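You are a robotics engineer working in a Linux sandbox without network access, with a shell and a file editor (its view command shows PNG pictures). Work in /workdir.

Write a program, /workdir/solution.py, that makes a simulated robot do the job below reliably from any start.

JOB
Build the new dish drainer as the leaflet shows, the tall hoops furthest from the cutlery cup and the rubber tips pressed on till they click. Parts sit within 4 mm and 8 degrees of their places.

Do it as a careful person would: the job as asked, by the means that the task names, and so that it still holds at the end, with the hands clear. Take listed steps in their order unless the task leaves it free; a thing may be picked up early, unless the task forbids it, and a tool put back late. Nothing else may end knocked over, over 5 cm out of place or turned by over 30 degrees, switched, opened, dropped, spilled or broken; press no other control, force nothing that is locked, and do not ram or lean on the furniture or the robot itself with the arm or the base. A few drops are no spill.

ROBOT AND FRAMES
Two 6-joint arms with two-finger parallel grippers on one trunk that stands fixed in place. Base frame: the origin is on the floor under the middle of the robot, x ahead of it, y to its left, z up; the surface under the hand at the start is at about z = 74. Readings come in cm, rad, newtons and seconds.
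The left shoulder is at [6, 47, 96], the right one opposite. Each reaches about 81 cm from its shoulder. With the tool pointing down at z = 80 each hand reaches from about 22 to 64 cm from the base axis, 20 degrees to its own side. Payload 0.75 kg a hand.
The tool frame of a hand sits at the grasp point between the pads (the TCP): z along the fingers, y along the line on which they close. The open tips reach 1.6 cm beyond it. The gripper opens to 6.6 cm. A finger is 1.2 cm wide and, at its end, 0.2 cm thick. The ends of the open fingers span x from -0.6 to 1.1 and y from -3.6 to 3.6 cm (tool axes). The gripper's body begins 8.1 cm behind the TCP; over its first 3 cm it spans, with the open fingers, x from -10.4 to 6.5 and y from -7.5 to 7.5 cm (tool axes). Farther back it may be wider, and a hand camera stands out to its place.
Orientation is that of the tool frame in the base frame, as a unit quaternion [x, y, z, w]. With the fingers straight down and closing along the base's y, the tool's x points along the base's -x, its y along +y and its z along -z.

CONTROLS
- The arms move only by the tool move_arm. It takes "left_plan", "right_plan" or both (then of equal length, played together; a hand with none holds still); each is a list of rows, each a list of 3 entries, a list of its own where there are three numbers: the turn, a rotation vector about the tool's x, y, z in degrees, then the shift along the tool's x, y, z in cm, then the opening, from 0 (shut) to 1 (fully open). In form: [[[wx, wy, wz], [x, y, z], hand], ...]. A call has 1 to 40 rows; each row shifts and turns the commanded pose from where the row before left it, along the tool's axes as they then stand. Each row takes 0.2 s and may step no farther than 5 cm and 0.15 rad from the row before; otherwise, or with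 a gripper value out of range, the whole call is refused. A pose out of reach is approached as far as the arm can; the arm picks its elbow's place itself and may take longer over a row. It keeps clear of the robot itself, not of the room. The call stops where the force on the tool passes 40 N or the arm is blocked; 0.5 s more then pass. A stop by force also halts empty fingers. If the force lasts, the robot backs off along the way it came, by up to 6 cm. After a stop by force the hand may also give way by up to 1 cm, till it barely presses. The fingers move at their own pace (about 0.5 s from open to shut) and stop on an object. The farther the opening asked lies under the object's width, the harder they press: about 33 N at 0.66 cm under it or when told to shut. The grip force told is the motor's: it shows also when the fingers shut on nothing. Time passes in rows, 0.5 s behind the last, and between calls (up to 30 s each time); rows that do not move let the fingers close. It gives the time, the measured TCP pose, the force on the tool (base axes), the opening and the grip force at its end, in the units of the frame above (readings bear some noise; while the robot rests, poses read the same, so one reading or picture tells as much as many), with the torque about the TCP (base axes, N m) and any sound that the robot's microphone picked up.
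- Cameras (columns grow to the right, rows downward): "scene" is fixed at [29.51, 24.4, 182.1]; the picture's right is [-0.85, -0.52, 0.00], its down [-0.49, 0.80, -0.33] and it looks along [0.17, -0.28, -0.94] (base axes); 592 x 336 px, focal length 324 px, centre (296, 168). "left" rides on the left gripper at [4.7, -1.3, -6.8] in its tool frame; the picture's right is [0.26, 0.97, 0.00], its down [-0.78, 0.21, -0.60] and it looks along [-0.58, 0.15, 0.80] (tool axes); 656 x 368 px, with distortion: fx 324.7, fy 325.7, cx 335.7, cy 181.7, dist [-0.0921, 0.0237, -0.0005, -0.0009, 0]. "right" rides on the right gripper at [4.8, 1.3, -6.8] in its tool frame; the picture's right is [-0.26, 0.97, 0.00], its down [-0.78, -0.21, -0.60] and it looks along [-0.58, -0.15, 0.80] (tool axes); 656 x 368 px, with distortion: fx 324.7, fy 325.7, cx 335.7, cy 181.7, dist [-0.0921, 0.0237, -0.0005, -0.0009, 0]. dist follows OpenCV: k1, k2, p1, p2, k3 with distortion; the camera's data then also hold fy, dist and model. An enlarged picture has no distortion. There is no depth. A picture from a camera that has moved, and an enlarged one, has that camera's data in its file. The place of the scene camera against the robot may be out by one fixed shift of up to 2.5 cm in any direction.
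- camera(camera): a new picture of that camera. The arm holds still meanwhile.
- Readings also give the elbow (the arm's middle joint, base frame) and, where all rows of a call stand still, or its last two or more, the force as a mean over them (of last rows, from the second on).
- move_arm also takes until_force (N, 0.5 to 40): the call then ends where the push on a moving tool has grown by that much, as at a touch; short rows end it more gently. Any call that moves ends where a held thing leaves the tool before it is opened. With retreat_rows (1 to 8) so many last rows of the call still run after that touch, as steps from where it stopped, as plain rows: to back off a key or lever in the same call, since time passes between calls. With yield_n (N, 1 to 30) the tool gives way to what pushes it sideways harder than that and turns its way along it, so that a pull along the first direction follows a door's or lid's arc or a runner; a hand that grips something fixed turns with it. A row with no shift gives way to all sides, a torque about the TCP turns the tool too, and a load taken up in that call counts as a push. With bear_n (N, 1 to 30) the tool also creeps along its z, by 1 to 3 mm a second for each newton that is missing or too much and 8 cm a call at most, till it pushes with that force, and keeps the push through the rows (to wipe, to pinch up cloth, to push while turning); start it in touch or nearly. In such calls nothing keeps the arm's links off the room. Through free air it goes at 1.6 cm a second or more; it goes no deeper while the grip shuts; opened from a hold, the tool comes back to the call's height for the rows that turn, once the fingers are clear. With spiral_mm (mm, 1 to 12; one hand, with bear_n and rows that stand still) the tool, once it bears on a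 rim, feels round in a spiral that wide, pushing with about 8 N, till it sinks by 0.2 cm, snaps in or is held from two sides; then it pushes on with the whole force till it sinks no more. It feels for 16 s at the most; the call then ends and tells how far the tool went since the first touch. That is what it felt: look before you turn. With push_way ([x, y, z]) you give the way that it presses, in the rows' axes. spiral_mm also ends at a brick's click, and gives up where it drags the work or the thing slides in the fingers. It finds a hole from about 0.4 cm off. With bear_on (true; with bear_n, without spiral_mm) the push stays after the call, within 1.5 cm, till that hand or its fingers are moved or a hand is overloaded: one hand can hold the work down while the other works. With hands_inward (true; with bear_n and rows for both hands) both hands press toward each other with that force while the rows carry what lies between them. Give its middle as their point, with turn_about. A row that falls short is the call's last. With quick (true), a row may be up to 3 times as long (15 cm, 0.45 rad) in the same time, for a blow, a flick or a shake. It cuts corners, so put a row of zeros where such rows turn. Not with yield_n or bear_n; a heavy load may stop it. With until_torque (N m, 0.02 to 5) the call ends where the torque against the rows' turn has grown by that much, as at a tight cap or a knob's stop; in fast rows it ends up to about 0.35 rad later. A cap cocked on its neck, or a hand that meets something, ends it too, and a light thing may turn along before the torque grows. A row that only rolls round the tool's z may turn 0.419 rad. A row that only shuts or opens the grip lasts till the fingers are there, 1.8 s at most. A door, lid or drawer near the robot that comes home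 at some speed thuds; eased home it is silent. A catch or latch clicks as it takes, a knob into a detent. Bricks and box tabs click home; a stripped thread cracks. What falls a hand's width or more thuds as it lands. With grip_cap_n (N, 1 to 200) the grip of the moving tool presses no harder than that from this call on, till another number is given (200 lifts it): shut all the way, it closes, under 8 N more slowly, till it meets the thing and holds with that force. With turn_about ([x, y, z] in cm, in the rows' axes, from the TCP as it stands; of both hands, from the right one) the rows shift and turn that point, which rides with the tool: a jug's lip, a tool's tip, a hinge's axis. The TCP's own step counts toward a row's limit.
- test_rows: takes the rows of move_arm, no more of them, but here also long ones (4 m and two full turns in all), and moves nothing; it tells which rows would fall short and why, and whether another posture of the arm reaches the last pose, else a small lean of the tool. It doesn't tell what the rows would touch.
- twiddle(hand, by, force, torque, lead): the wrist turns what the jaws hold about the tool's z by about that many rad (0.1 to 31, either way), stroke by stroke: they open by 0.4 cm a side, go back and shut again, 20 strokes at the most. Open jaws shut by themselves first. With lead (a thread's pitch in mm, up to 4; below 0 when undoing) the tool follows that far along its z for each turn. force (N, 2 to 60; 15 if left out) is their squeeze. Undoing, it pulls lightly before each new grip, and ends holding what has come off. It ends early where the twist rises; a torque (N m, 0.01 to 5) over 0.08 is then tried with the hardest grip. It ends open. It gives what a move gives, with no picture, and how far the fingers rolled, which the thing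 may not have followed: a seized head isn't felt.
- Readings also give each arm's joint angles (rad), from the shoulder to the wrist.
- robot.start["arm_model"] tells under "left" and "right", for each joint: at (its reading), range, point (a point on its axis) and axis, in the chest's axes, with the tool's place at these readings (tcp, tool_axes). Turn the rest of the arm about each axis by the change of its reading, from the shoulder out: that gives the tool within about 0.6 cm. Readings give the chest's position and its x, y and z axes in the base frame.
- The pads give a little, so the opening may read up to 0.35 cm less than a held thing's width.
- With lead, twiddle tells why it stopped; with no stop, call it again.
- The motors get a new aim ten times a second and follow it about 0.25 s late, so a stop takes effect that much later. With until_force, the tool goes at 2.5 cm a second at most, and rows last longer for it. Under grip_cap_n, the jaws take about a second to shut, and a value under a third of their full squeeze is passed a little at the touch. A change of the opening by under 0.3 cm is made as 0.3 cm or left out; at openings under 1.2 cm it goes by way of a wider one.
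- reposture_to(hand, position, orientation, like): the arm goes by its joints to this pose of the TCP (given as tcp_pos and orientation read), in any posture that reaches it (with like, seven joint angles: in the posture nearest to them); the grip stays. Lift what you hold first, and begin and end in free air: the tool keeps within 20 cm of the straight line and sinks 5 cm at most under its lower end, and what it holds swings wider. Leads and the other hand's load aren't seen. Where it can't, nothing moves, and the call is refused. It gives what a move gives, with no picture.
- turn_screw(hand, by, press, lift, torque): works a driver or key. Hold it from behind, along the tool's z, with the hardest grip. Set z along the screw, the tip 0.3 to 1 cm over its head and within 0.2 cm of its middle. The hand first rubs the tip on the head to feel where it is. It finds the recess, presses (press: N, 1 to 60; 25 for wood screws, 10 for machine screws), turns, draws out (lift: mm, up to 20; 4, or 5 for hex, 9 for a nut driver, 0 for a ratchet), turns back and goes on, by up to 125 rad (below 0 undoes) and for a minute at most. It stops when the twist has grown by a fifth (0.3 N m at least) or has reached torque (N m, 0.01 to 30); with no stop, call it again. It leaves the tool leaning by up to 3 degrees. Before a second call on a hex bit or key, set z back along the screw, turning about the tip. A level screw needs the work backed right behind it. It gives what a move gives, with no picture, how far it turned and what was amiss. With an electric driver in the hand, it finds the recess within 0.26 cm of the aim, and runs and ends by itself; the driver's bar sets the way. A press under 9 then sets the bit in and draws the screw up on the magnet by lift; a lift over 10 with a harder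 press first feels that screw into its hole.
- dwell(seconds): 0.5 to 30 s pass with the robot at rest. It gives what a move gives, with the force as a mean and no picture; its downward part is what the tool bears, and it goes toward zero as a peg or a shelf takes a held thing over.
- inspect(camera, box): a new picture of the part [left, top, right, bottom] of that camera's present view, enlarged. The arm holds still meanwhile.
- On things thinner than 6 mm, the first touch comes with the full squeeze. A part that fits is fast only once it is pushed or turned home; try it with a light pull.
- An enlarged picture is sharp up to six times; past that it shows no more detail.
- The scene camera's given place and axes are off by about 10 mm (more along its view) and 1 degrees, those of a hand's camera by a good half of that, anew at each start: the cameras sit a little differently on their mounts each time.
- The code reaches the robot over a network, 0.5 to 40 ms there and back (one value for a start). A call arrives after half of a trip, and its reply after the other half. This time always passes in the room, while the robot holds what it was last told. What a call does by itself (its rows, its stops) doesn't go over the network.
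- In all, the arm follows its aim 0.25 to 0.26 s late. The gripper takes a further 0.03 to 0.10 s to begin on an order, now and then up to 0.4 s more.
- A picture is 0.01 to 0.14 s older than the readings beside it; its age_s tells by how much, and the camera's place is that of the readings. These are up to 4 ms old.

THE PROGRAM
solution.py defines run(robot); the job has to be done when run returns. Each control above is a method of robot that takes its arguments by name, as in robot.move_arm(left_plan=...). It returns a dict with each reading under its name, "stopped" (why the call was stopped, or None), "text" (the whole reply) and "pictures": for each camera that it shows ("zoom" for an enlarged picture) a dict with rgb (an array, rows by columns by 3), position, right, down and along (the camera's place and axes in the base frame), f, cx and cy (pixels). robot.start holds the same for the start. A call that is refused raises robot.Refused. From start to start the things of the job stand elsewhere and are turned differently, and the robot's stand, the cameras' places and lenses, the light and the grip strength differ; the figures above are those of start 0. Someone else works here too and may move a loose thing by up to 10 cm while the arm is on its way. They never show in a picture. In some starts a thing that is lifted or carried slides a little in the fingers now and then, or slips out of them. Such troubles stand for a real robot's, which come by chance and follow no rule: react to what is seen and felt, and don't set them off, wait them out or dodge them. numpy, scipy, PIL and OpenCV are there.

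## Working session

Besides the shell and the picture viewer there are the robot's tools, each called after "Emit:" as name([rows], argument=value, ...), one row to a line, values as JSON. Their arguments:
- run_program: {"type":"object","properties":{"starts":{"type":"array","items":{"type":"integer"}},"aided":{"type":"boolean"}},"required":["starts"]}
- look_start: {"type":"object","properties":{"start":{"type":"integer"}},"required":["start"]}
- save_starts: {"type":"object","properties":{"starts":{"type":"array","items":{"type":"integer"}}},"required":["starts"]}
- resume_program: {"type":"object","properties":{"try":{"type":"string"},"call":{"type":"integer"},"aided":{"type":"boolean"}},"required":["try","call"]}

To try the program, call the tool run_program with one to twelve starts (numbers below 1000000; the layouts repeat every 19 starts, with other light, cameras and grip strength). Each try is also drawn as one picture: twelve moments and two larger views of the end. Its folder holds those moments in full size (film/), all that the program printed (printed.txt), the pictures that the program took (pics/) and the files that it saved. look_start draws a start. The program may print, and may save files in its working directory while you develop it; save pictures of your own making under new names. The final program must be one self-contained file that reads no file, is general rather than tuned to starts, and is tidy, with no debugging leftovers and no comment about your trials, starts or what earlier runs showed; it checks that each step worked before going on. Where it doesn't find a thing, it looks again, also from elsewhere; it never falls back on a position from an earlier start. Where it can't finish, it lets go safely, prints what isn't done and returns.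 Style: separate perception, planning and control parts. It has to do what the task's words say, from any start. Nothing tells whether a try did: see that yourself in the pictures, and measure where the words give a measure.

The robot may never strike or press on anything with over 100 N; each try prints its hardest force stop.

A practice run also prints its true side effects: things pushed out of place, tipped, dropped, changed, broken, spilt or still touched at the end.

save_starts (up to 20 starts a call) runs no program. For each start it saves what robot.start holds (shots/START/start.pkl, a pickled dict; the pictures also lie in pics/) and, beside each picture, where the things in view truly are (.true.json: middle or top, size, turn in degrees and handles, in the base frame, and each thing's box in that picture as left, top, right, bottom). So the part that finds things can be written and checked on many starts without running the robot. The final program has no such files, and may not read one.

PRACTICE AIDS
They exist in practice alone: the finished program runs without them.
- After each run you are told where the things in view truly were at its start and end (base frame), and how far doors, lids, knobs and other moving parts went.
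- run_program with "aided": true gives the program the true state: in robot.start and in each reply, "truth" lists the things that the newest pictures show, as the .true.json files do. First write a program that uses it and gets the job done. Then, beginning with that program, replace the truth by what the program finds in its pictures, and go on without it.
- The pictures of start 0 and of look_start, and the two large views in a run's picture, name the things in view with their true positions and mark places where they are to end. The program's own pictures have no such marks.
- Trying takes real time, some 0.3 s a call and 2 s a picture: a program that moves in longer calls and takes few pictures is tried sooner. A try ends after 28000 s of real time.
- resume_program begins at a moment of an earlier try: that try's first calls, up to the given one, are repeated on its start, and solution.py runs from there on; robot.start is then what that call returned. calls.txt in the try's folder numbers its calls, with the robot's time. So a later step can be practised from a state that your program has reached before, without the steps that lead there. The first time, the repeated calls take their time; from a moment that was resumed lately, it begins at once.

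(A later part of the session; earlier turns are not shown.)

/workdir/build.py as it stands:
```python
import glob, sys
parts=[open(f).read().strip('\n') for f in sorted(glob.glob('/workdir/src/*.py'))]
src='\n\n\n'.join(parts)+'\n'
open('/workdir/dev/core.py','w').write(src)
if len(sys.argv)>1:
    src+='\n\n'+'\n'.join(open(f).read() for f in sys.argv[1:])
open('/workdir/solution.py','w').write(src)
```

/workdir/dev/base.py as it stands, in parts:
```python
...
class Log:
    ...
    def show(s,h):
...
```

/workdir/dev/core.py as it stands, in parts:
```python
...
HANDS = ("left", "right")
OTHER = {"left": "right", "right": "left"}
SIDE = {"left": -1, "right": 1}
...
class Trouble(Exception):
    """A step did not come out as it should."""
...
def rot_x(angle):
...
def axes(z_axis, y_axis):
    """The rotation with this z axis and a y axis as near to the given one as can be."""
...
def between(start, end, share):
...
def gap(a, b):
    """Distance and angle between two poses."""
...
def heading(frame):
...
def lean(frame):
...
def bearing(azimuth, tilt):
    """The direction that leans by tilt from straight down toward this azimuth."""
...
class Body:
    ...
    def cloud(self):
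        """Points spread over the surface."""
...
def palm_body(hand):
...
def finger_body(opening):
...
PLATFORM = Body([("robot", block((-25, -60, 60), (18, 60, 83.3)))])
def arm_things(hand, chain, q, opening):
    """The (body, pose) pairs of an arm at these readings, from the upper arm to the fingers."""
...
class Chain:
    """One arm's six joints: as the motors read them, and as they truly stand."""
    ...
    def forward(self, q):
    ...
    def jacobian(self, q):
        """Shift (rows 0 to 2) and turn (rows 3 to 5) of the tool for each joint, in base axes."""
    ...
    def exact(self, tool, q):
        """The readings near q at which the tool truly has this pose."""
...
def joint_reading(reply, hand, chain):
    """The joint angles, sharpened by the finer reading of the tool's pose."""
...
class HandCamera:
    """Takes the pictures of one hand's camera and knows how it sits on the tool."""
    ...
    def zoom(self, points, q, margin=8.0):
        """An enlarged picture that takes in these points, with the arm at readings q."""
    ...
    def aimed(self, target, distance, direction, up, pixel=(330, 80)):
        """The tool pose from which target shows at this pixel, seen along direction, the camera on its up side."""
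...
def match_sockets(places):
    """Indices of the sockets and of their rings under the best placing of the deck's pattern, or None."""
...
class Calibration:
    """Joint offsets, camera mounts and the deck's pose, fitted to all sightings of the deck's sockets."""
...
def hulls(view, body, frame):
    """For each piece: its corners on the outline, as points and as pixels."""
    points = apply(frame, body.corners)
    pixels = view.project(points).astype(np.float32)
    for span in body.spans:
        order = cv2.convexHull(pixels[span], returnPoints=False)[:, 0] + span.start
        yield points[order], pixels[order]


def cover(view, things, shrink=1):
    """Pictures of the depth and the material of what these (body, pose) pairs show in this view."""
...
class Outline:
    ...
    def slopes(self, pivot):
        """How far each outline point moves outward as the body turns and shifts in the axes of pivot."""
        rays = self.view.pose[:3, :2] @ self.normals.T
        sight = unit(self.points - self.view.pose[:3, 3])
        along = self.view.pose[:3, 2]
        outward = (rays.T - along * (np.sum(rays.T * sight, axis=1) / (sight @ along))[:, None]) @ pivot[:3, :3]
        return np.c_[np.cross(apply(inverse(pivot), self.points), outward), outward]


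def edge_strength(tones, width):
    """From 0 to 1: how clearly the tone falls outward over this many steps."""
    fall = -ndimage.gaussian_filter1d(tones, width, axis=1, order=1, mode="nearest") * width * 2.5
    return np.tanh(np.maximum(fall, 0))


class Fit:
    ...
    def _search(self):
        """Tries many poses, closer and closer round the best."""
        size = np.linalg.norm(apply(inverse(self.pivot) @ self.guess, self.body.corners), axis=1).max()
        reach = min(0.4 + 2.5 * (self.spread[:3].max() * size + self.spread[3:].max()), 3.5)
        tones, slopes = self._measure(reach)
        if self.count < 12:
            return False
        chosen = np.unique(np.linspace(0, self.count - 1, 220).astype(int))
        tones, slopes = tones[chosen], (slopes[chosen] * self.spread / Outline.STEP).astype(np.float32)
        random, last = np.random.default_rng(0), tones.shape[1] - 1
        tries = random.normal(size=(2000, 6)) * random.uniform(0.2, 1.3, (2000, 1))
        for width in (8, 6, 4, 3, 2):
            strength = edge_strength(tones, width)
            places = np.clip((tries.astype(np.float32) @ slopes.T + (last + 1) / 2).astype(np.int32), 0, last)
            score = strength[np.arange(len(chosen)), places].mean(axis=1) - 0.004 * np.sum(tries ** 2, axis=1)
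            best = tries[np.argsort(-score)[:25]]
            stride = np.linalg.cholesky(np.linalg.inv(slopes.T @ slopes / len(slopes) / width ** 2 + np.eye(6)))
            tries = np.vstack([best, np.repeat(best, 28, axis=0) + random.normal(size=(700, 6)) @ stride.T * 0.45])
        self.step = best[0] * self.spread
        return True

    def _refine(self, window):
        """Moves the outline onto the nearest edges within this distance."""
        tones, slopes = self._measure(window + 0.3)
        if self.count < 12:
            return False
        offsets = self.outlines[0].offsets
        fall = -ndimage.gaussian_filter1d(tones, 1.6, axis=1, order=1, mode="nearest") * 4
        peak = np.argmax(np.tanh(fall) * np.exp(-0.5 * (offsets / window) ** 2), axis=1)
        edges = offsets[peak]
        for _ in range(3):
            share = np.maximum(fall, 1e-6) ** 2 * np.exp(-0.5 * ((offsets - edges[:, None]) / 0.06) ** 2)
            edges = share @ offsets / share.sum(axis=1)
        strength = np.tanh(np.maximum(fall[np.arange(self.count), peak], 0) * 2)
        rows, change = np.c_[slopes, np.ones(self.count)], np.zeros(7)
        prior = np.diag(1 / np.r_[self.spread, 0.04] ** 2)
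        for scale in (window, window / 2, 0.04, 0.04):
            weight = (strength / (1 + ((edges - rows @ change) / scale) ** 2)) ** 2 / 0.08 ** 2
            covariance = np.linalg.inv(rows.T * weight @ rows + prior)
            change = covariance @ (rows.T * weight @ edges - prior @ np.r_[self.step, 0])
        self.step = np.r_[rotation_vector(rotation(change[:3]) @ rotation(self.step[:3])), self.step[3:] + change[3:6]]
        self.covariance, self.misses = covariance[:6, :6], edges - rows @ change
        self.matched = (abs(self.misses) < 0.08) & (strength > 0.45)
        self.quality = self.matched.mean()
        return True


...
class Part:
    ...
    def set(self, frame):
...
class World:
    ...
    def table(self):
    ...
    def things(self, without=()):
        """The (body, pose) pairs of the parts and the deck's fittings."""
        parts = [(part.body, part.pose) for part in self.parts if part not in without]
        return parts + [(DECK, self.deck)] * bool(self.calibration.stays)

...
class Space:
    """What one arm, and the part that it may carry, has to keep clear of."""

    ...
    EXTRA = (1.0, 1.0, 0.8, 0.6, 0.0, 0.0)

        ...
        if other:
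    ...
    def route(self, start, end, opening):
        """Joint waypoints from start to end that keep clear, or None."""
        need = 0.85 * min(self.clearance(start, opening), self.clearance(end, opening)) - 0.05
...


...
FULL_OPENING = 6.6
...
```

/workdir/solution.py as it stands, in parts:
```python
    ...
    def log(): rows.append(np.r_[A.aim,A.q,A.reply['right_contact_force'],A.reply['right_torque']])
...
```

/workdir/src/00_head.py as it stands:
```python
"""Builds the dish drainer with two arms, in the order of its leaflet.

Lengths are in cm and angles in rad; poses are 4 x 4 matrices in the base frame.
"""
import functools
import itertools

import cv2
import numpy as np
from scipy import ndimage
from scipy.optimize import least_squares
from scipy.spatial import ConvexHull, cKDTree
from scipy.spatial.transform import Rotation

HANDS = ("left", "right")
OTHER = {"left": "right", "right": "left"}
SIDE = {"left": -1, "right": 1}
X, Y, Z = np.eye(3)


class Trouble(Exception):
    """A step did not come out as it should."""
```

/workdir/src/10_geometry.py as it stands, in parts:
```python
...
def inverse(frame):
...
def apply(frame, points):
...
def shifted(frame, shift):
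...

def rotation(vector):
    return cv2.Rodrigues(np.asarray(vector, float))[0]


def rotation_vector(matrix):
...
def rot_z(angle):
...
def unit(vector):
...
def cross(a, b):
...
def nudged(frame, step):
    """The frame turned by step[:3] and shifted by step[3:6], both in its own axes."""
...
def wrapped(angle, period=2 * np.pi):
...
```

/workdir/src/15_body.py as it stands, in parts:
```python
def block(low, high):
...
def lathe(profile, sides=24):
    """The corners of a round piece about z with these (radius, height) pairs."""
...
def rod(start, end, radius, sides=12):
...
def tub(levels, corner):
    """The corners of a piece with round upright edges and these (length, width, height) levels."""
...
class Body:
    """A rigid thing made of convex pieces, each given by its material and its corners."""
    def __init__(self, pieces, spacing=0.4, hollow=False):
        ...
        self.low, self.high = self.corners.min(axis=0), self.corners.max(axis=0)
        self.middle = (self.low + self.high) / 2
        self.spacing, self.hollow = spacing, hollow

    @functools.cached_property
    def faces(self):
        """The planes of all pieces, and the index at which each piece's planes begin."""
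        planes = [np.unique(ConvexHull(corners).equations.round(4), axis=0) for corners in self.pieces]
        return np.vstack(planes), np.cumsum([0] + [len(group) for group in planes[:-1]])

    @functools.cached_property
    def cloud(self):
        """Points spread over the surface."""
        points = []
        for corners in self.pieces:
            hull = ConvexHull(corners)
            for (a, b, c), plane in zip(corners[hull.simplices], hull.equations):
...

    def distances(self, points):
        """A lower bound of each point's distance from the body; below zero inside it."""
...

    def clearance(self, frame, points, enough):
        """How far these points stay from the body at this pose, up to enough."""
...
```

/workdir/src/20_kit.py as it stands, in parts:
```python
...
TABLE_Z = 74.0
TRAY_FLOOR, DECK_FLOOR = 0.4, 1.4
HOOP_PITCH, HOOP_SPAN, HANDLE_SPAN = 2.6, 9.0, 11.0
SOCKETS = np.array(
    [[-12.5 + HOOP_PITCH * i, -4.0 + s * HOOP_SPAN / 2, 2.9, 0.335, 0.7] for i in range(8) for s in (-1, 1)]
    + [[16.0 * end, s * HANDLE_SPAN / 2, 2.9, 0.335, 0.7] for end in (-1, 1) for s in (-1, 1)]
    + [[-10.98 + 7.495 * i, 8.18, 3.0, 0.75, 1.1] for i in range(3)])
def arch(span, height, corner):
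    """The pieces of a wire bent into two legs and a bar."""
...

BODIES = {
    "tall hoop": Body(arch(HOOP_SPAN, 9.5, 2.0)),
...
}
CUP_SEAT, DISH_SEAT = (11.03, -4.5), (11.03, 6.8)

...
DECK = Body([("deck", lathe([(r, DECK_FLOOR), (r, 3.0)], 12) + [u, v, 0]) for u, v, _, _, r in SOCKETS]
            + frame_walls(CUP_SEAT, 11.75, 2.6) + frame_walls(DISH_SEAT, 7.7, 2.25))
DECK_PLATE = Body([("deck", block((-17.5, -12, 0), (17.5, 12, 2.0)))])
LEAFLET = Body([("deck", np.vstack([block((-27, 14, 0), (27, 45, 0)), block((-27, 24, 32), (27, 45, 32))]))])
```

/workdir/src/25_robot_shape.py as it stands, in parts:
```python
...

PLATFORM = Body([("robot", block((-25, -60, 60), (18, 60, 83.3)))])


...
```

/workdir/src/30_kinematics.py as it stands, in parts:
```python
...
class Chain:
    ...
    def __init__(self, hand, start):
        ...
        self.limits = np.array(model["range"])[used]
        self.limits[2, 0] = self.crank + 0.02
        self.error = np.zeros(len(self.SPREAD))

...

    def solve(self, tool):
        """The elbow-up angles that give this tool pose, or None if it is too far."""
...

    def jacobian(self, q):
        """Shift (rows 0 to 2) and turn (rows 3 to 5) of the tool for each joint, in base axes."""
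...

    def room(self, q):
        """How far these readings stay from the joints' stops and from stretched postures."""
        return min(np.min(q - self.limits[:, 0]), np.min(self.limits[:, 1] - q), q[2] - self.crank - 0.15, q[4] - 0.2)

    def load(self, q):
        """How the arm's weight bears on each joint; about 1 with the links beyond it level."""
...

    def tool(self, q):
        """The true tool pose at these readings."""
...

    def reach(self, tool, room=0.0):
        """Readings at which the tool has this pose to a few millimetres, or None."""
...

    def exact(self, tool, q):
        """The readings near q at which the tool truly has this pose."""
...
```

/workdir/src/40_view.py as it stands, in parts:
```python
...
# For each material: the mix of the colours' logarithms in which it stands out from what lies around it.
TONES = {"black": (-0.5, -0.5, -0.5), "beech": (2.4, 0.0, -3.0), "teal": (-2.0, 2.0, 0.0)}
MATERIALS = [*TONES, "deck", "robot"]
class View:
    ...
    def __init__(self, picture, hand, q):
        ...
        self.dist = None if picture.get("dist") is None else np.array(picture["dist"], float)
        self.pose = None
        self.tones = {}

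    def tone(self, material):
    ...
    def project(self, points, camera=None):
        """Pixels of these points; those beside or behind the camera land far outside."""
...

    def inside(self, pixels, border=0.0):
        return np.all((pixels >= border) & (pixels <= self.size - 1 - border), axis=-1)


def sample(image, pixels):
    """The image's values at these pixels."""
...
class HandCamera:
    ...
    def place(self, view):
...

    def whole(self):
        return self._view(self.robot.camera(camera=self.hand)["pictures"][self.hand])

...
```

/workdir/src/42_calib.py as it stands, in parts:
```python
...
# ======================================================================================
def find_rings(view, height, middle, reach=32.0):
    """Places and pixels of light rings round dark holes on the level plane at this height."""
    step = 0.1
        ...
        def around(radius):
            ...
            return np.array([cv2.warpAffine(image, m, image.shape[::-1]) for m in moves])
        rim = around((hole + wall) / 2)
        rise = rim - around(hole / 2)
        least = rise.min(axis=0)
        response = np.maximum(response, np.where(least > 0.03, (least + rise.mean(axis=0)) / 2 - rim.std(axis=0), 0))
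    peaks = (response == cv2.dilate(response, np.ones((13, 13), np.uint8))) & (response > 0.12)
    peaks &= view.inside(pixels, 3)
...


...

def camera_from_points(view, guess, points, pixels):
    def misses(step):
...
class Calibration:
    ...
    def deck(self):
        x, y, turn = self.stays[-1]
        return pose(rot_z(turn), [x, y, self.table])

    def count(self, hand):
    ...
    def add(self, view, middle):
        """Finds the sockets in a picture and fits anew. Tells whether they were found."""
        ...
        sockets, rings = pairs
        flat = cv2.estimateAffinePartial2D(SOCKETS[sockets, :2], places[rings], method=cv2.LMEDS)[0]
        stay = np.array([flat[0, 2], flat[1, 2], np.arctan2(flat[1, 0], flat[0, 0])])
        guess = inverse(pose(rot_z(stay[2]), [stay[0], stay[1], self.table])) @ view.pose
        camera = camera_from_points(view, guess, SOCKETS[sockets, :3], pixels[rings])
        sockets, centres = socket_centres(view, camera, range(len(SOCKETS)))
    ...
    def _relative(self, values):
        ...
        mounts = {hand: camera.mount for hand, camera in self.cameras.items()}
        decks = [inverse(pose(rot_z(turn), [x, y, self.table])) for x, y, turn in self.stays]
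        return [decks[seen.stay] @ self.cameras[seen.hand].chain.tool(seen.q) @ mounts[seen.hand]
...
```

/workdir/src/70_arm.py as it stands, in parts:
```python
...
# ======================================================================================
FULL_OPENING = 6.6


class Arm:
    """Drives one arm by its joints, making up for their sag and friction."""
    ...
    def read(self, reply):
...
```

```bash
cd /workdir
python3 - <<'E'
import re
def sub(f,a,b,n=1):
    s=open(f).read(); assert a in s,(f,a); open(f,'w').write(s.replace(a,b,n))
sub('src/00_head.py','import functools\nimport itertools\n','import collections\nimport copy\nimport functools\nimport itertools\n')
sub('src/00_head.py','X, Y, Z = np.eye(3)\n','X, Y, Z = np.eye(3)\nFULL_OPENING = 6.6\n')
sub('src/70_arm.py','FULL_OPENING = 6.6\n\n\n','')
sub('src/10_geometry.py','''def rotation(vector):''','''def backed(tool, distance):
    return shifted(tool, -distance * tool[:3, 2])


def rotation(vector):''')
sub('src/15_body.py','''    def distances(self, points):''','''    @functools.cached_property
    def core(self):
        """For each material, some points spread through the inside."""
        points = np.random.default_rng(0).uniform(self.low, self.high, (12000, 3))
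        planes, firsts = self.faces
        depths = np.maximum.reduceat(planes[:, :3] @ points.T + planes[:, 3:], firsts)
        inside = depths.min(axis=0) < -0.12
        points, materials = points[inside], np.array(self.materials)[depths.argmin(axis=0)[inside]]
        chosen = np.sort(np.unique(np.floor((points - self.low) / 0.9), axis=0, return_index=True)[1])[:48]
        return {material: points[chosen][materials[chosen] == material] for material in set(materials[chosen])}

    def distances(self, points):''')
sub('src/15_body.py','''        self.middle = (self.low + self.high) / 2
''','''        self.middle, self.box = (self.low + self.high) / 2, block(self.low, self.high)
''')
s=open('src/20_kit.py').read()
a=s.index('BODIES = {'); b=s.index('CUP_SEAT, DISH_SEAT')
s=s[:a]+'''# Turns: how many turns about its upright axis leave a part alike. Depth: how far it goes into its place.
# Stands: whether it may be set down on the table.
Kind = collections.namedtuple("Kind", "name turns depth stands body")
HANDLE = Kind("handle", 2, 1.6, False,
              Body(arch(HANDLE_SPAN, 5.15, 1.0) + [("beech", rod([-4.17, 0, 5.15], [4.17, 0, 5.15], 0.8, 24))]))
TALL_HOOP = Kind("tall hoop", 2, 1.6, False, Body(arch(HOOP_SPAN, 9.5, 2.0)))
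LOW_HOOP = Kind("low hoop", 2, 1.6, False, Body(arch(HOOP_SPAN, 6.0, 2.0)))
POST = Kind("post", 24, 1.6, False,
            Body([("beech", lathe([(0.68, 0), (0.68, 11.0)])), ("beech", lathe([(0.43, 11.0), (0.43, 12.05)]))]))
TIP = Kind("tip", 24, 1.1, True, Body([("teal", lathe([(0.93, 0), (0.93, 1.62), (0.62, 2.0)]))]))
DISH = Kind("sponge dish", 2, 0.9, True, Body([("black", tub([(6.6, 5.2, 0), (7.0, 5.6, 2.5)], 0.6))], hollow=True))
CUP = Kind("cup", 2, 1.2, True, Body([("black", tub([(10.65, 5.25, 0), (11.0, 5.6, 7.85)], 0.6))], hollow=True))
DIVIDER = Kind("divider", 2, 7.6, False, Body([("teal", np.vstack(
    [block((-x, -0.18, z), (x, 0.18, z)) for x, z in [(2.4, 0), (2.4, 7.65), (1.54, 9.62), (1.25, 9.82)]]))]))
'''+s[b:]
s=s.replace('''DECK_PLATE =''','''HOLES = Body([("hole", lathe([(r, z)]) + [u, v, 0]) for u, v, z, r, _ in SOCKETS])
DECK_PLATE =''')
s+='''
# Where the trays are looked for first: their middles against the deck, and what they should hold.
TRAYS = {"left": ((-34, -2.5), [HANDLE, TALL_HOOP, LOW_HOOP]), "right": ((31, -2), [CUP, DISH, DIVIDER, POST, TIP])}


class Seat:
    """The place of one part, on the deck or on the part in another seat."""

    def __init__(self, kind, position, turn=np.pi / 2, base=None):
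        self.kind, self.base, self.relative = kind, base, pose(rot_z(turn), position)
        self.part = None


def leaflet_steps():
    """All seats, in the order in which they are filled."""
    handles = [Seat(HANDLE, [u, 0, DECK_FLOOR]) for u in SOCKETS[16:20:2, 0]]
    hoops = [Seat(TALL_HOOP if k < 4 else LOW_HOOP, [u, -4.0, DECK_FLOOR]) for k, u in enumerate(SOCKETS[:16:2, 0])]
    posts = [Seat(POST, [u, v, DECK_FLOOR]) for u, v in SOCKETS[20:, :2]]
    tips = [Seat(TIP, [0, 0, 11.0], base=post) for post in posts]
    dish, cup = Seat(DISH, [*DISH_SEAT, DECK_FLOOR]), Seat(CUP, [*CUP_SEAT, DECK_FLOOR])
    return [*handles, *hoops, *posts, *tips, dish, cup, Seat(DIVIDER, [0, 0, 0.3], base=cup)]
'''
open('src/20_kit.py','w').write(s)
sub('src/25_robot_shape.py','''PLATFORM = Body([("robot", block((-25, -60, 60), (18, 60, 83.3)))])''','''PLATFORM = Body([("robot", block((-25, -60, 60), (18, 60, 83.3)))]
                + [("robot", block((-4, y - 7, 83), (13, y + 7, 101))) for y in (-47, 47)])''')
s=open('src/30_kinematics.py').read()
a=s.index('    def solve(self'); b=s.index('    def jacobian')
s=s[:a]+'''    def solve(self, tools):
        """The elbow-up angles that give these tool poses; a pose that is too far gets a stretched arm."""
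        wrist = tools[..., :3, 3] - self.hand * tools[..., :3, 2] - self.shoulder
        reach, height = np.hypot(wrist[..., 0], wrist[..., 1]), wrist[..., 2]
        bend = np.arccos(np.clip((reach ** 2 + height ** 2 - self.upper ** 2 - self.fore ** 2)
                                 / (2 * self.upper * self.fore), -1, 1))
        rise = np.arctan2(reach, height) - np.arctan2(self.fore * np.sin(bend), self.upper + self.fore * np.cos(bend))
        azimuth = np.arctan2(wrist[..., 1], wrist[..., 0])
        forearm = Rotation.from_euler("ZY", np.c_[np.ravel(azimuth), np.ravel(rise + bend)]).as_matrix()
        m = forearm.reshape(azimuth.shape + (3, 3)).swapaxes(-1, -2) @ tools[..., :3, :3]
        return np.stack([self.side * azimuth, rise - self.crank, bend + self.crank,
                         self.side * np.arctan2(m[..., 1, 2], m[..., 0, 2]), np.arccos(np.clip(m[..., 2, 2], -1, 1)),
                         self.side * np.arctan2(m[..., 2, 1], -m[..., 2, 0])], axis=-1)

'''+s[b:]
a=s.index('    def room(self'); b=s.index('    def load')
s=s[:a]+'''    def room(self, q):
        """How far these readings stay from the joints' stops and from stretched postures."""
        return np.minimum(q - self.limits[:, 0], self.limits[:, 1] - q).min(axis=-1)

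'''+s[b:]
s=s.replace('self.limits[2, 0] = self.crank + 0.02','self.limits[[2, 4], 0] = self.crank + 0.2, 0.2')
a=s.index('    def reach(self'); b=s.index('    def exact')
s=s[:a]+'''    def reach(self, tools):
        """Readings at which the tool has these poses to a few millimetres, wherever they leave room."""
        return wrapped(self.solve(tools) - self.error[:6])

'''+s[b:]
open('src/30_kinematics.py','w').write(s)
sub('src/40_view.py','''TONES = {"black": (-0.5, -0.5, -0.5), "beech": (2.4, 0.0, -3.0), "teal": (-2.0, 2.0, 0.0)}''','''TONES = {"black": (-0.5, -0.5, -0.5), "beech": (2.4, 0.0, -3.0), "teal": (-2.0, 2.0, 0.0), "hole": (-0.8, -0.8, -0.8)}''')
sub('src/40_view.py','''        self.pose = None
        self.tones = {}
''','''        self.pose, self.blockers, self.cover = None, [], None
        self.tones = {}
''')
sub('src/40_view.py','''    def inside(self''','''    def depth(self, points):
        return (points - self.pose[:3, 3]) @ self.pose[:3, 2]

    def inside(self''')
sub('src/40_view.py','''    def whole(self):''','''    def preview(self, q):
        """A view without a picture of its own, as from readings q."""
        view = copy.copy(self.lens)
        view.q = q
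        return self.place(view)

    def whole(self):''')
sub('src/42_calib.py','def find_rings(view, height, middle, reach=32.0):\n    """Places and pixels of light rings round dark holes on the level plane at this height."""','def find_rings(view, height, middle, hidden=0, reach=32.0):\n    """Places and pixels of light rings round dark holes at this height; so many tenths of each may be hidden."""')
sub('src/42_calib.py','''        rim = around((hole + wall) / 2)
        rise = rim - around(hole / 2)
        least = rise.min(axis=0)
        response = np.maximum(response, np.where(least > 0.03, (least + rise.mean(axis=0)) / 2 - rim.std(axis=0), 0))
''','''        rim = around((hole + wall) / 2)
        rise = np.sort(rim - around(hole / 2), axis=0)[hidden:]
        evenness = (rise[0] + rise.mean(axis=0)) / 2 - np.sort(rim, axis=0)[hidden:].std(axis=0)
        response = np.maximum(response, np.where(rise[0] > 0.03, evenness, 0))
''')
sub('src/42_calib.py','''def camera_from_points''','''def pattern_stay(sockets, places):
    """The x, y and turn of the deck if these sockets lie at these places."""
    flat = cv2.estimateAffinePartial2D(SOCKETS[sockets, :2], places, method=cv2.LMEDS)[0]
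    return np.array([flat[0, 2], flat[1, 2], np.arctan2(flat[1, 0], flat[0, 0])])


def stay_pose(stay, height):
    return pose(rot_z(stay[2]), [stay[0], stay[1], height])


def camera_from_points''')
sub('src/42_calib.py','''        x, y, turn = self.stays[-1]
        return pose(rot_z(turn), [x, y, self.table])
''','''        return stay_pose(self.stays[-1], self.table)
''')
sub('src/42_calib.py','''        flat = cv2.estimateAffinePartial2D(SOCKETS[sockets, :2], places[rings], method=cv2.LMEDS)[0]
        stay = np.array([flat[0, 2], flat[1, 2], np.arctan2(flat[1, 0], flat[0, 0])])
        guess = inverse(pose(rot_z(stay[2]), [stay[0], stay[1], self.table])) @ view.pose
''','''        stay = pattern_stay(sockets, places[rings])
        guess = inverse(stay_pose(stay, self.table)) @ view.pose
''')
sub('src/42_calib.py','''[inverse(pose(rot_z(turn), [x, y, self.table])) for x, y, turn in self.stays]''','''[inverse(stay_pose(stay, self.table)) for stay in self.stays]''')
E
cat > src/44_fit.py <<'E'
# ======================================================================================
# Perception: fitting a body's outline to pictures
# ======================================================================================
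def hulls(view, body, frame):
    """For each piece: its corners on the outline, as points and as pixels."""
    points = apply(frame, body.corners)
    pixels = view.project(points).astype(np.float32)
    for span in body.spans:
        order = cv2.convexHull(pixels[span], returnPoints=False)[:, 0] + span.start
        yield points[order], pixels[order]


def covered(view, things):
    """The view with pictures of the depth and the material of its blockers and of these (body, pose) pairs."""
    shapes = []
    for body, frame in [*view.blockers, *things]:
        local = apply(inverse(view.pose) @ frame, body.corners)
        if local[:, 2].max() < 1:
            continue
        pixels = view.project(np.c_[local[:, :2], np.maximum(local[:, 2], 0.5)], np.eye(4))
        if np.all(pixels.max(axis=0) > 0) and np.all(pixels.min(axis=0) < view.size):
            pixels, firsts = pixels.round().astype(np.int32), [span.start for span in body.spans]
            depths = np.add.reduceat(local[:, 2], firsts) / np.diff([*firsts, len(local)])
            shapes += [(depth, MATERIALS.index(material), pixels[span])
                       for depth, span, material in zip(depths, body.spans, body.materials) if depth > 0]
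    view.cover = np.empty((*view.size[::-1], 2), np.float32)
    cv2.rectangle(view.cover, (0, 0), view.size.tolist(), (1e3, -1), cv2.FILLED)
    for depth, material, pixels in sorted(shapes, key=lambda shape: -shape[0]):
        cv2.fillConvexPoly(view.cover, cv2.convexHull(pixels), (float(depth), material))
    return view


def lookup(image, pixels):
    column, row = np.moveaxis(np.clip(pixels.round().astype(int), 0, np.subtract(image.shape[1::-1], 1)), -1, 0)
    return image[row, column]


# A body that is sought around guess. Spread tells how far it may be turned and shifted in the axes of pivot.
# Nothing of it shows below floor.
Subject = collections.namedtuple("Subject", "body guess pivot spread floor")


class Outline:
    """The part of a body's outline that shows in one view."""

    SPACING = 0.3

    def __init__(self, view, body, frame, floor):
        self.view = view
        points, normals, kinds, mask = [], [], [], np.zeros(view.size[::-1], np.uint8)
        for material, (corners, pixels) in zip(body.materials, hulls(view, body, frame)):
            cv2.fillConvexPoly(mask, (pixels * 16).astype(np.int32), 1, shift=4)
            corners, sides = np.vstack([corners, corners[:1]]), np.roll(pixels, -1, axis=0) - pixels
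            way = np.r_[0, np.cumsum(np.linalg.norm(np.diff(corners, axis=0), axis=1))]
            at = np.arange(self.SPACING / 2, way[-1], self.SPACING)
            points.append(np.column_stack([np.interp(at, way, column) for column in corners.T]))
            normals.append(unit(sides[np.searchsorted(way, at) - 1] @ [[0, -1], [1, 0]]))
            kinds += [MATERIALS.index(material)] * len(at)
        points, normals, kinds = np.vstack(points), np.vstack(normals), np.array(kinds, int)
        pixels, depth = view.project(points), np.maximum(view.depth(points), 1)
        across = normals * (view.focal[0] / depth)[:, None]
        keep = view.inside(pixels, 2) & (points[:, 2] > floor) & (depth > 3)
        keep &= lookup(mask, pixels + normals * 1.5 + across * 0.05) == 0
        for offset in (0.12, 0.3) if body is HOLES else (-0.15, 0.0, 0.15, 0.3):
            near, material = lookup(view.cover, pixels + across * offset).T
            keep &= (near > depth + 0.5) & (material != kinds) & (material != MATERIALS.index("robot"))
        self.points, self.normals, self.across = points[keep], normals[keep], across[keep]
        self.pixels, self.kinds = pixels[keep], kinds[keep]

    def tones(self, offsets):
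        """The picture's tones on lines across the outline."""
        tones = np.zeros((len(self.kinds), len(offsets)), np.float32)
        for kind in set(self.kinds):
            chosen = self.kinds == kind
            lines = self.pixels[chosen, None] + self.across[chosen, None] * offsets[:, None]
            tones[chosen] = sample(self.view.tone(MATERIALS[kind]), lines)
        return tones

    def slopes(self, pivot):
        """How far each outline point moves outward as the body turns and shifts in the axes of pivot."""
        rays = self.view.pose[:3, :2] @ self.normals.T
        sight = unit(self.points - self.view.pose[:3, 3])
        along = self.view.pose[:3, 2]
        outward = (rays.T - along * (np.sum(rays.T * sight, axis=1) / (sight @ along))[:, None]) @ pivot[:3, :3]
        return np.c_[np.cross(apply(inverse(pivot), self.points), outward), outward]


def edge_strength(tones, width):
    """From 0 to 1: how clearly the tone falls outward over this many steps."""
    fall = -ndimage.gaussian_filter1d(tones, width, axis=1, order=1, mode="nearest") * width * 2.5
    return np.tanh(np.maximum(fall, 0))


def doubt(subject, covariance):
    """The standard deviation of the corners of a subject's box, given that of its turn and shift."""
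    arms = apply(inverse(subject.pivot) @ subject.guess, subject.body.box)
    slopes = np.concatenate([np.cross(np.eye(3), arms[:, None]), np.broadcast_to(np.eye(3), (8, 3, 3))], axis=1)
    slopes = slopes @ subject.pivot[:3, :3].T * [1, 1, 0.6]
    return np.sqrt(np.einsum("nik,ij,njk", slopes, covariance, slopes) / 8)


class Fit:
    """The pose of a subject that best explains some covered views. Quality is the share of its outline that was met."""

    STEP, FEWEST = 0.025, 12

    def __init__(self, views, subject):
        self.views, self.subject, self.spread = views, subject, np.asarray(subject.spread, float)
        self.step, self.count, self.quality, self.doubt = np.zeros(6), 0, 0.0, np.inf
        if self._search() and self._refine(0.2) and self._refine(0.1):
            self._refine(0.06)

    @property
    def pose(self):
        return nudged(self.subject.pivot, self.step) @ inverse(self.subject.pivot) @ self.subject.guess

    def _measure(self, reach):
        subject, offsets = self.subject, np.arange(-round(reach / self.STEP), round(reach / self.STEP) + 1) * self.STEP
        self.outlines = [Outline(view, subject.body, self.pose, subject.floor) for view in self.views]
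        self.count = sum(len(outline.points) for outline in self.outlines)
        pivot = shifted(subject.pivot, subject.pivot[:3, :3] @ self.step[3:])
        return (offsets, np.vstack([outline.tones(offsets) for outline in self.outlines]),
                np.vstack([outline.slopes(pivot) for outline in self.outlines]))

    def _search(self):
        """Tries many poses, closer and closer round the best."""
        subject = self.subject
        size = np.linalg.norm(apply(inverse(subject.pivot) @ subject.guess, subject.body.corners), axis=1).max()
        _, tones, slopes = self._measure(min(0.4 + 2.5 * (self.spread[:3].max() * size + self.spread[3:].max()), 3.5))
        if self.count < self.FEWEST:
            return False
        chosen = np.unique(np.linspace(0, self.count - 1, 220).astype(int))
        tones, slopes = tones[chosen], (slopes[chosen] * self.spread / self.STEP).astype(np.float32)
        random, last = np.random.default_rng(0), tones.shape[1] - 1
        tries = random.normal(size=(2000, 6)) * random.uniform(0.2, 1.3, (2000, 1))
        for width in (8, 6, 4, 3, 2):
            strength = edge_strength(tones, width)
            places = np.clip((tries.astype(np.float32) @ slopes.T + (last + 1) / 2).astype(np.int32), 0, last)
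            score = strength[np.arange(len(chosen)), places].mean(axis=1) - 0.004 * np.sum(tries ** 2, axis=1)
            best = tries[np.argsort(-score)[:25]]
            stride = np.linalg.cholesky(np.linalg.inv(slopes.T @ slopes / len(slopes) / width ** 2 + np.eye(6)))
            tries = np.vstack([best, np.repeat(best, 28, axis=0) + random.normal(size=(700, 6)) @ stride.T * 0.45])
        self.step = best[0] * self.spread
        return True

    def _refine(self, window):
        """Moves the outline onto the nearest edges within this distance."""
        offsets, tones, slopes = self._measure(window + 0.3)
        if self.count < self.FEWEST:
            self.quality = 0.0
            return False
        fall = -ndimage.gaussian_filter1d(tones, 1.6, axis=1, order=1, mode="nearest") * 4
        peak = np.argmax(np.tanh(fall) * np.exp(-0.5 * (offsets / window) ** 2), axis=1)
        edges = offsets[peak]
        for _ in range(3):
            share = np.maximum(fall, 1e-6) ** 2 * np.exp(-0.5 * ((offsets - edges[:, None]) / 0.06) ** 2)
            edges = share @ offsets / share.sum(axis=1)
        strength = np.tanh(np.maximum(fall[np.arange(self.count), peak], 0) * 2)
        rows, change = np.c_[slopes, np.ones(self.count)], np.zeros(7)
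        prior = np.diag(1 / np.r_[self.spread, 0.04] ** 2)
        for scale in (window, window / 2, 0.04, 0.04):
            weight = (strength / (1 + ((edges - rows @ change) / scale) ** 2)) ** 2 / 0.08 ** 2
            covariance = np.linalg.inv(rows.T * weight @ rows + prior)
            change = covariance @ (rows.T * weight @ edges - prior @ np.r_[self.step, 0])
        self.step = np.r_[rotation_vector(rotation(change[:3]) @ rotation(self.step[:3])), self.step[3:] + change[3:6]]
        self.matched = (abs(edges - rows @ change) < 0.08) & (strength > 0.45)
        self.quality, self.doubt = self.matched.mean(), doubt(self.subject, covariance[:6, :6])
        return True
E
cat > src/46_search.py <<'E'
# ======================================================================================
# Perception: finding parts
# ======================================================================================
class Search:
    """Finds parts in a box by how surely their materials fill its cells in several views at once."""

    CELL = 0.35
    CONTRAST = {"black": 1.0, "beech": 0.5, "teal": 0.7}

    def __init__(self, views, low, high, table):
        self.views, self.low, self.table = views, np.asarray(low, float), table
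        self.random = np.random.default_rng(0)
        cells = np.stack(np.meshgrid(*map(np.arange, low, high, [self.CELL] * 3), indexing="ij"), axis=-1)
        self.pixels = [view.project(cells).astype(np.float32) for view in views]
        self.scales = [view.focal[0] / np.linalg.norm(cells.mean(axis=(0, 1, 2)) - view.pose[:3, 3]) for view in views]

    def _filling(self, material, width):
        """From 0 to 1 for each cell: how surely it lies in a thing of this material that is no wider than width."""
        sums = 0
        for view, pixels, scale in zip(self.views, self.pixels, self.scales):
            hidden = (view.cover[..., 1] >= 0) & (view.cover[..., 1] != MATERIALS.index("deck"))
            free = 1 - cv2.dilate(hidden.astype(np.uint8), np.ones((5, 5))).astype(np.float32)
            free[[0, -1]] = free[:, [0, -1]] = 0
            tone = cv2.GaussianBlur(view.tone(material), (0, 0), 0.8)
            rise = cv2.morphologyEx(tone, cv2.MORPH_TOPHAT, np.ones((int(width * scale) | 1,) * 2))
            sums = sums + sample(np.dstack([np.clip(rise / self.CONTRAST[material] * 1.5 - 0.5, 0, 1) * free, free]), pixels)
        return sums[..., 0] / (sums[..., 1] + 0.7)

    def _scores(self, fillings, body, turns, places):
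        total = 0
        for material, points in body.core.items():
            cells = ((points @ turns.swapaxes(1, 2) + (places - self.low)[:, None]) / self.CELL + 1.5).astype(int)
            filling = fillings[material]
            total = total + filling.take(np.ravel_multi_index(cells.T, filling.shape, mode="clip")).sum(axis=0)
        return total / sum(map(len, body.core.values()))

    def _proposals(self, body, upright):
        """Poses at which the body is well filled, the best first."""
        width = 3.0 * np.sort(body.high - body.low)[0] + 1.5 if len(body.pieces) > 1 else 1.8 * np.median(body.high - body.low)
        fillings = {material: np.pad(self._filling(material, width), 1) for material in body.core}
        material, points = max(body.core.items(), key=lambda item: len(item[1]))
        seeds = (np.argwhere(fillings[material] > 0.4) - 1) * self.CELL + self.low
        if not len(seeds):
            return []
        random, count = self.random, 60000
        turns = Rotation.from_rotvec(np.outer(random.uniform(-np.pi, np.pi, count), Z))
        if not upright:
            rests = Rotation.from_rotvec(np.array([0 * X, X, -X, Y, -Y, 2 * X]) * np.pi / 2)[random.integers(6, size=count)]
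            turns = turns * Rotation.from_rotvec(random.normal(size=(count, 3)) * random.uniform(0, 0.8, (count, 1)) ** 2) * rests
        turns = turns.as_matrix()
        places = random.choice(seeds, count) - np.einsum("nij,nj->ni", turns, random.choice(points, count))
        free = np.array([0, 0, 1, 1, 1, 0] if upright else [1] * 6)
        if upright:
            places[:, 2] = self.table + TRAY_FLOOR
        scores = self._scores(fillings, body, turns, places)
        best = np.argsort(-scores)[:600]
        turns, places, scores = turns[best], places[best], scores[best]
        for size in np.geomspace(0.6, 0.1, 60):
            steps = random.normal(size=(len(best), 6)) * free * np.repeat([0.2, 1], 3) * size
            new_turns = Rotation.from_rotvec(steps[:, :3]).as_matrix() @ turns
            new_places = places + steps[:, 3:] + (turns - new_turns) @ body.middle
            new_scores = self._scores(fillings, body, new_turns, new_places)
            better = new_scores > scores
            turns[better], places[better], scores[better] = new_turns[better], new_places[better], new_scores[better]
        middles, chosen = places + turns @ body.middle, []
        for k in np.argsort(-scores):
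            if scores[k] > 0.3 and all(np.linalg.norm(middles[k] - middles[other]) > 1.5 for other in chosen):
                chosen.append(k)
        return [pose(turns[k], places[k]) for k in chosen]

    def find(self, kind, most, things, upright):
        """The poses of up to so many parts of this kind, apart from these known (body, pose) pairs."""
        for view in self.views:
            covered(view, things)
        body, fits, found = kind.body, [], []
        for guess in self._proposals(body, upright)[:2 * most + 6]:
            if upright:
                subject = Subject(body, guess, guess, (0.03, 0.03, 0.08, 0.4, 0.4, 0.1), guess[2, 3] + holder_height(kind))
            else:
                subject = Subject(body, guess, guess @ pose(None, body.middle), (0.1, 0.1, 0.1, 0.4, 0.4, 0.4), 0)
            fits.append(Fit(self.views, subject))
        for fit in sorted(fits, key=lambda fit: -fit.quality):
            core = apply(fit.pose, np.vstack(list(body.core.values())))
            free = all(other.clearance(frame, core, 1.0) > 0 for other, frame in things + [(body, f) for f in found])
            if fit.quality > 0.4 and fit.doubt < 0.4 and free:
                found.append(fit.pose)
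        return found[:most]
E
python3 - <<'E'
s=open('/workdir/src/20_kit.py').read()
s=s.replace('''class Seat:''','''def holder_height(kind):
    """How much of a part's foot is hidden by what keeps it upright on its tray."""
    return 0.0 if kind.stands else 1.7


class Seat:''')
open('/workdir/src/20_kit.py','w').write(s)
E
```

```text
(no output)
```

```bash
cd /workdir && cat > src/50_world.py <<'E'
# ======================================================================================
# Planning: what is where, and free ways through it
# ======================================================================================
ROOMY = 2.4


class Part:
    """One part of the kit: lying loose, held by an arm, or standing on the deck."""

    def __init__(self, world, kind, frame):
        self.world, self.kind, self.body = world, kind, kind.body
        self.holder, self.grasp, self.placed = None, None, False
        self.relative = frame

    @property
    def base(self):
        return self.holder.tool if self.holder else self.world.deck if self.placed else np.eye(4)

    @property
    def pose(self):
        return self.base @ self.relative

    @pose.setter
    def pose(self, frame):
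        self.relative = inverse(self.base) @ frame

    def pass_to(self, holder, grasp=None, placed=False):
        frame = self.pose
        self.holder, self.grasp, self.placed = holder, grasp, placed
        self.pose = frame


class World:
    """The arms, the deck and the parts, and the space in which nothing is known yet."""

    def __init__(self, arms):
        self.arms, self.parts = arms, []
        self.table, self.deck, self.leaflet = TABLE_Z, None, None
        self.unknown = [(Body([("deck", block((20, -80, TABLE_Z), (90, 80, TABLE_Z + 13.5)))]), np.eye(4))]

    def other(self, arm):
        return self.arms[OTHER[arm.hand]]

    def held_by(self, arm):
        return next((part for part in self.parts if part.holder is arm), None)

    def seat_pose(self, seat):
        return (seat.base.part.pose if seat.base else self.deck) @ seat.relative

    def things(self, without=()):
        """The (body, pose) pairs of the parts and the deck's fittings."""
        parts = [(part.body, part.pose) for part in self.parts if part not in without]
        return parts + [(DECK, self.deck)] * (self.deck is not None and DECK not in without)

    def robot_in_view(self, arm, q):
        """What of the robot may show in this arm's camera when it stands at readings q."""
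        return [(finger_body(arm.opening), arm.chain.tool(q)), (PLATFORM, np.eye(4)), *self.other(arm).shape()]


class Space:
    """What one arm, and the part that it may carry, has to keep clear of."""

    # Room to be left in addition by the three links, the palm, the fingers and a carried part.
    EXTRA = (1.2, 1.2, 0.8, 0.6, 0.0, 0.0)

    def __init__(self, world, arm, without=(), others=None, loaded=True):
        self.arm, self.floor, held = arm, world.table + TRAY_FLOOR, world.held_by(arm)
        self.carried = (held.body, held.relative) if held and loaded else None
        things = world.things([*without, held]) + (world.other(arm).shape() if others is None else others)
        self.clouds = [apply(frame, body.cloud) for body, frame in things]
        self.lows = np.array([cloud.min(axis=0) for cloud in self.clouds]).reshape(-1, 3)
        self.highs = np.array([cloud.max(axis=0) for cloud in self.clouds]).reshape(-1, 3)
        solids = [(PLATFORM, np.eye(4)), *world.unknown]
        solids += [(body, frame) for body, frame in [(DECK_PLATE, world.deck), (LEAFLET, world.leaflet)] if frame is not None]
        self.solids = [(body, inverse(frame)) for body, frame in solids]

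    def clearance(self, q, opening, enough=ROOMY):
        things = self.arm.shape(q, opening)
        if self.carried:
            things.append((self.carried[0], things[-1][1] @ self.carried[1]))
        placed = [apply(frame, body.corners) for body, frame in things]
        if things[1][0].distances(apply(inverse(things[1][1]), placed[3])).min() < 1.0:
            return -1.0
        ends = np.vstack(placed[2:])
        spare = np.repeat(np.subtract(0.7, 2 * np.array(self.EXTRA[2:len(placed)])), list(map(len, placed[2:])))
        least = min(enough, (ends[:, 2] - self.floor + spare).min(),
                    *((body.distances(apply(back, ends)) + spare).min() for body, back in self.solids))
        for (body, frame), corners, extra in zip(things, placed, self.EXTRA):
            near = np.all((self.lows < corners.max(axis=0) + least + extra)
                          & (self.highs > corners.min(axis=0) - least - extra), axis=1)
            if least > 0 and near.any():
                points = np.vstack([self.clouds[k] for k in np.nonzero(near)[0]])
                least = body.clearance(frame, points, least + extra) - extra
        return least

    def roomy(self, q, opening):
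        return self.clearance(q, opening) > ROOMY - 0.01

    def way_out(self, tool, direction, opening, least=0.0):
        """The nearest pose in this direction that is roomy, or else the roomiest within reach."""
        chain, best = self.arm.chain, (-np.inf, tool)
        last = chain.reach(tool)
        for distance in np.arange(least, 18):
            there = shifted(tool, direction * distance)
            q = chain.reach(there)
            if chain.room(q) < -0.03 or abs(q - last).max() > 0.8:
                break
            last, clearance = q, self.clearance(q, opening)
            if clearance > best[0] - 0.02:
                best = (clearance, there)
            if clearance > ROOMY - 0.01:
                break
        return best[1]

    def passable(self, start, end, opening, need):
        count = int(np.sum(abs(end - start) * [60, 60, 50, 25, 30, 13]) / max(1.7 * need, 1.2)) + 1
        shares = sorted(np.arange(1, count + 1) / count, key=lambda share: abs(share - 0.5))
        return all(self.clearance(start + (end - start) * share, opening, need + 0.01) >= need for share in shares)

    def route(self, start, end, opening):
        """Joint waypoints from start to end that keep clear, or None."""
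        need = 0.85 * min(self.clearance(start, opening), self.clearance(end, opening)) - 0.05
        if self.passable(start, end, opening, need):
            return [end]
        random = np.random.default_rng(0)
        for attempt in range(150):
            scatter = np.array([0.5, 0.3, 0.6, 0.2, 0.5, 0.2]) * min(attempt / 10, 1)
            bases = [start + (end - start) * random.uniform(0.1, 0.9)] if attempt % 3 == 0 else [start, end]
            ways = [q + (0.15 + attempt / 200) * (random.normal(size=6) * scatter - np.eye(6)[1]) for q in bases]
            if all(self.arm.chain.room(q) > 0 and self.clearance(q, opening) >= need for q in ways):
                if all(self.passable(a, b, opening, need) for a, b in zip([start, *ways], [*ways, end])):
                    return [*ways, end]
        return None
E
cat > src/52_sights.py <<'E'
# ======================================================================================
# Planning: where to look from
# ======================================================================================
def travel_cost(start, end):
    return np.sum(abs(end - start) * [1, 1, 1, 0.5, 0.5, 0.3], axis=-1)


class Sights:
    """Chooses the postures from which a hand's camera learns the most."""

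    def __init__(self, world):
        self.world, self.random = world, np.random.default_rng(0)

    def around(self, arm, target, distances, steepest, count, scatter=0.0):
        """Roomy postures from which the camera is aimed at target, leaning no farther than steepest."""
        random, space = self.random, Space(self.world, arm)
        for stretch in (1.0, 1.3):
            tools = [arm.camera.aimed(target + random.uniform(-scatter, scatter, 3) * [1, 1, 0],
                                      random.uniform(*distances) * stretch,
                                      bearing(random.uniform(-np.pi, np.pi), steepest * random.uniform() ** 0.6),
                                      random.normal(size=3)) for _ in range(20 * count)]
            postures = arm.chain.reach(np.array(tools))
            postures = postures[(arm.chain.room(postures) > 0.08) & (abs(postures[:, 3]) < 2.2)]
            yield from (q for q in postures if space.roomy(q, arm.opening))

    def _preview(self, arm, q, things):
        view = arm.camera.preview(q)
        view.blockers = self.world.robot_in_view(arm, q)
        return covered(view, things)

    def for_subject(self, arm, subject, things, known, steepest):
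        """Postures, the best first, each with what is known of the subject's pose after a look from there."""
        body, ranked = subject.body, []
        middle, size = apply(subject.guess, body.middle), np.linalg.norm(body.high - body.low)
        distances = np.array([15, 27]) + min(size, 25) * 0.35
        postures = [arm.q] + list(itertools.islice(self.around(arm, middle, distances, steepest, 30), 30))
        for q in postures:
            view = self._preview(arm, q, things)
            slopes = Outline(view, body, subject.guess, subject.floor).slopes(subject.pivot)
            noise = (0.005 * np.linalg.norm(middle - view.pose[:3, 3])) ** 2 + len(slopes) * 0.015 ** 2
            after = known + slopes.T @ slopes / noise
            cost = np.log(doubt(subject, np.linalg.inv(after))) + 0.04 * travel_cost(arm.q, q) - 0.1 * np.log(len(slopes) + 1)
            if len(slopes) >= Fit.FEWEST / 2:
                ranked.append((cost, q, after))
        return [entry[1:] for entry in sorted(ranked, key=lambda entry: entry[0])]

    def for_region(self, arm, points, known):
        """Postures, the best first, each with how well these points are pinned down after a look from there."""
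        things, ranked = self.world.things([DECK]), []
        for q in itertools.islice(self.around(arm, points.mean(axis=0), (30, 44), 0.9, 40, 7.0), 40):
            view = self._preview(arm, q, things)
            pixels, depth = view.project(points), view.depth(points)
            near, material = lookup(view.cover, pixels).T
            seen = view.inside(pixels, 5) & (near > depth - 1) & (material != MATERIALS.index("robot"))
            rays = unit(points - view.pose[:3, 3])
            after = known + (np.eye(3) - rays[:, :, None] * rays[:, None]) * (seen * np.minimum(38 / depth, 1))[:, None, None]
            gain = np.mean(np.log(np.minimum(np.linalg.eigvalsh(after), 2) + 0.1))
            ranked.append((0.01 * travel_cost(arm.q, q) - gain, q, after))
        return [entry[1:] for entry in sorted(ranked, key=lambda entry: entry[0])]
E
cat > src/54_grasps.py <<'E'
# ======================================================================================
# Planning: grasps
# ======================================================================================
STAND_OFF = 4.5


class Grasp:
    """A tool pose in a part's frame. Risk rates how surely it holds, skew how badly it suits putting the part in."""

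    def __init__(self, kind, frame, width, risk=0.0, skew=0.0):
        self.kind, self.frame, self.width, self.risk, self.skew = kind, frame, width, risk, skew
        self.opening = min(width + 1.25, FULL_OPENING)

    def hand(self, hand, back=0.0):
        frame = backed(self.frame, back)
        return [(palm_body(hand), frame), (finger_body(self.opening), frame)]

    @functools.cached_property
    def fits(self):
        """Whether the open hand gets there without touching the part."""
        return all(body.clearance(frame, self.kind.body.cloud, 1.0) > 0.25
                   for hand, back in [("left", 0), ("right", 0), ("left", STAND_OFF / 2)] for body, frame in self.hand(hand, back))


def pinches(kind, point, outward, along, width, pitches, leans=(0,), risk=0.0, depths=(0.4, 1.0)):
    """Grasps of this point that come from outward, leaned about along and pitched toward it by these degrees."""
    for leaned, pitch, flip, depth in itertools.product(np.radians(leans), np.radians(pitches), (1, -1), depths):
        closing = cross(along, outward)
        turn = rotation(along * leaned) @ rotation(-closing * pitch) @ axes(-outward, flip * closing)
        slant = np.arccos(np.clip(-turn[2, 2], -1, 1))
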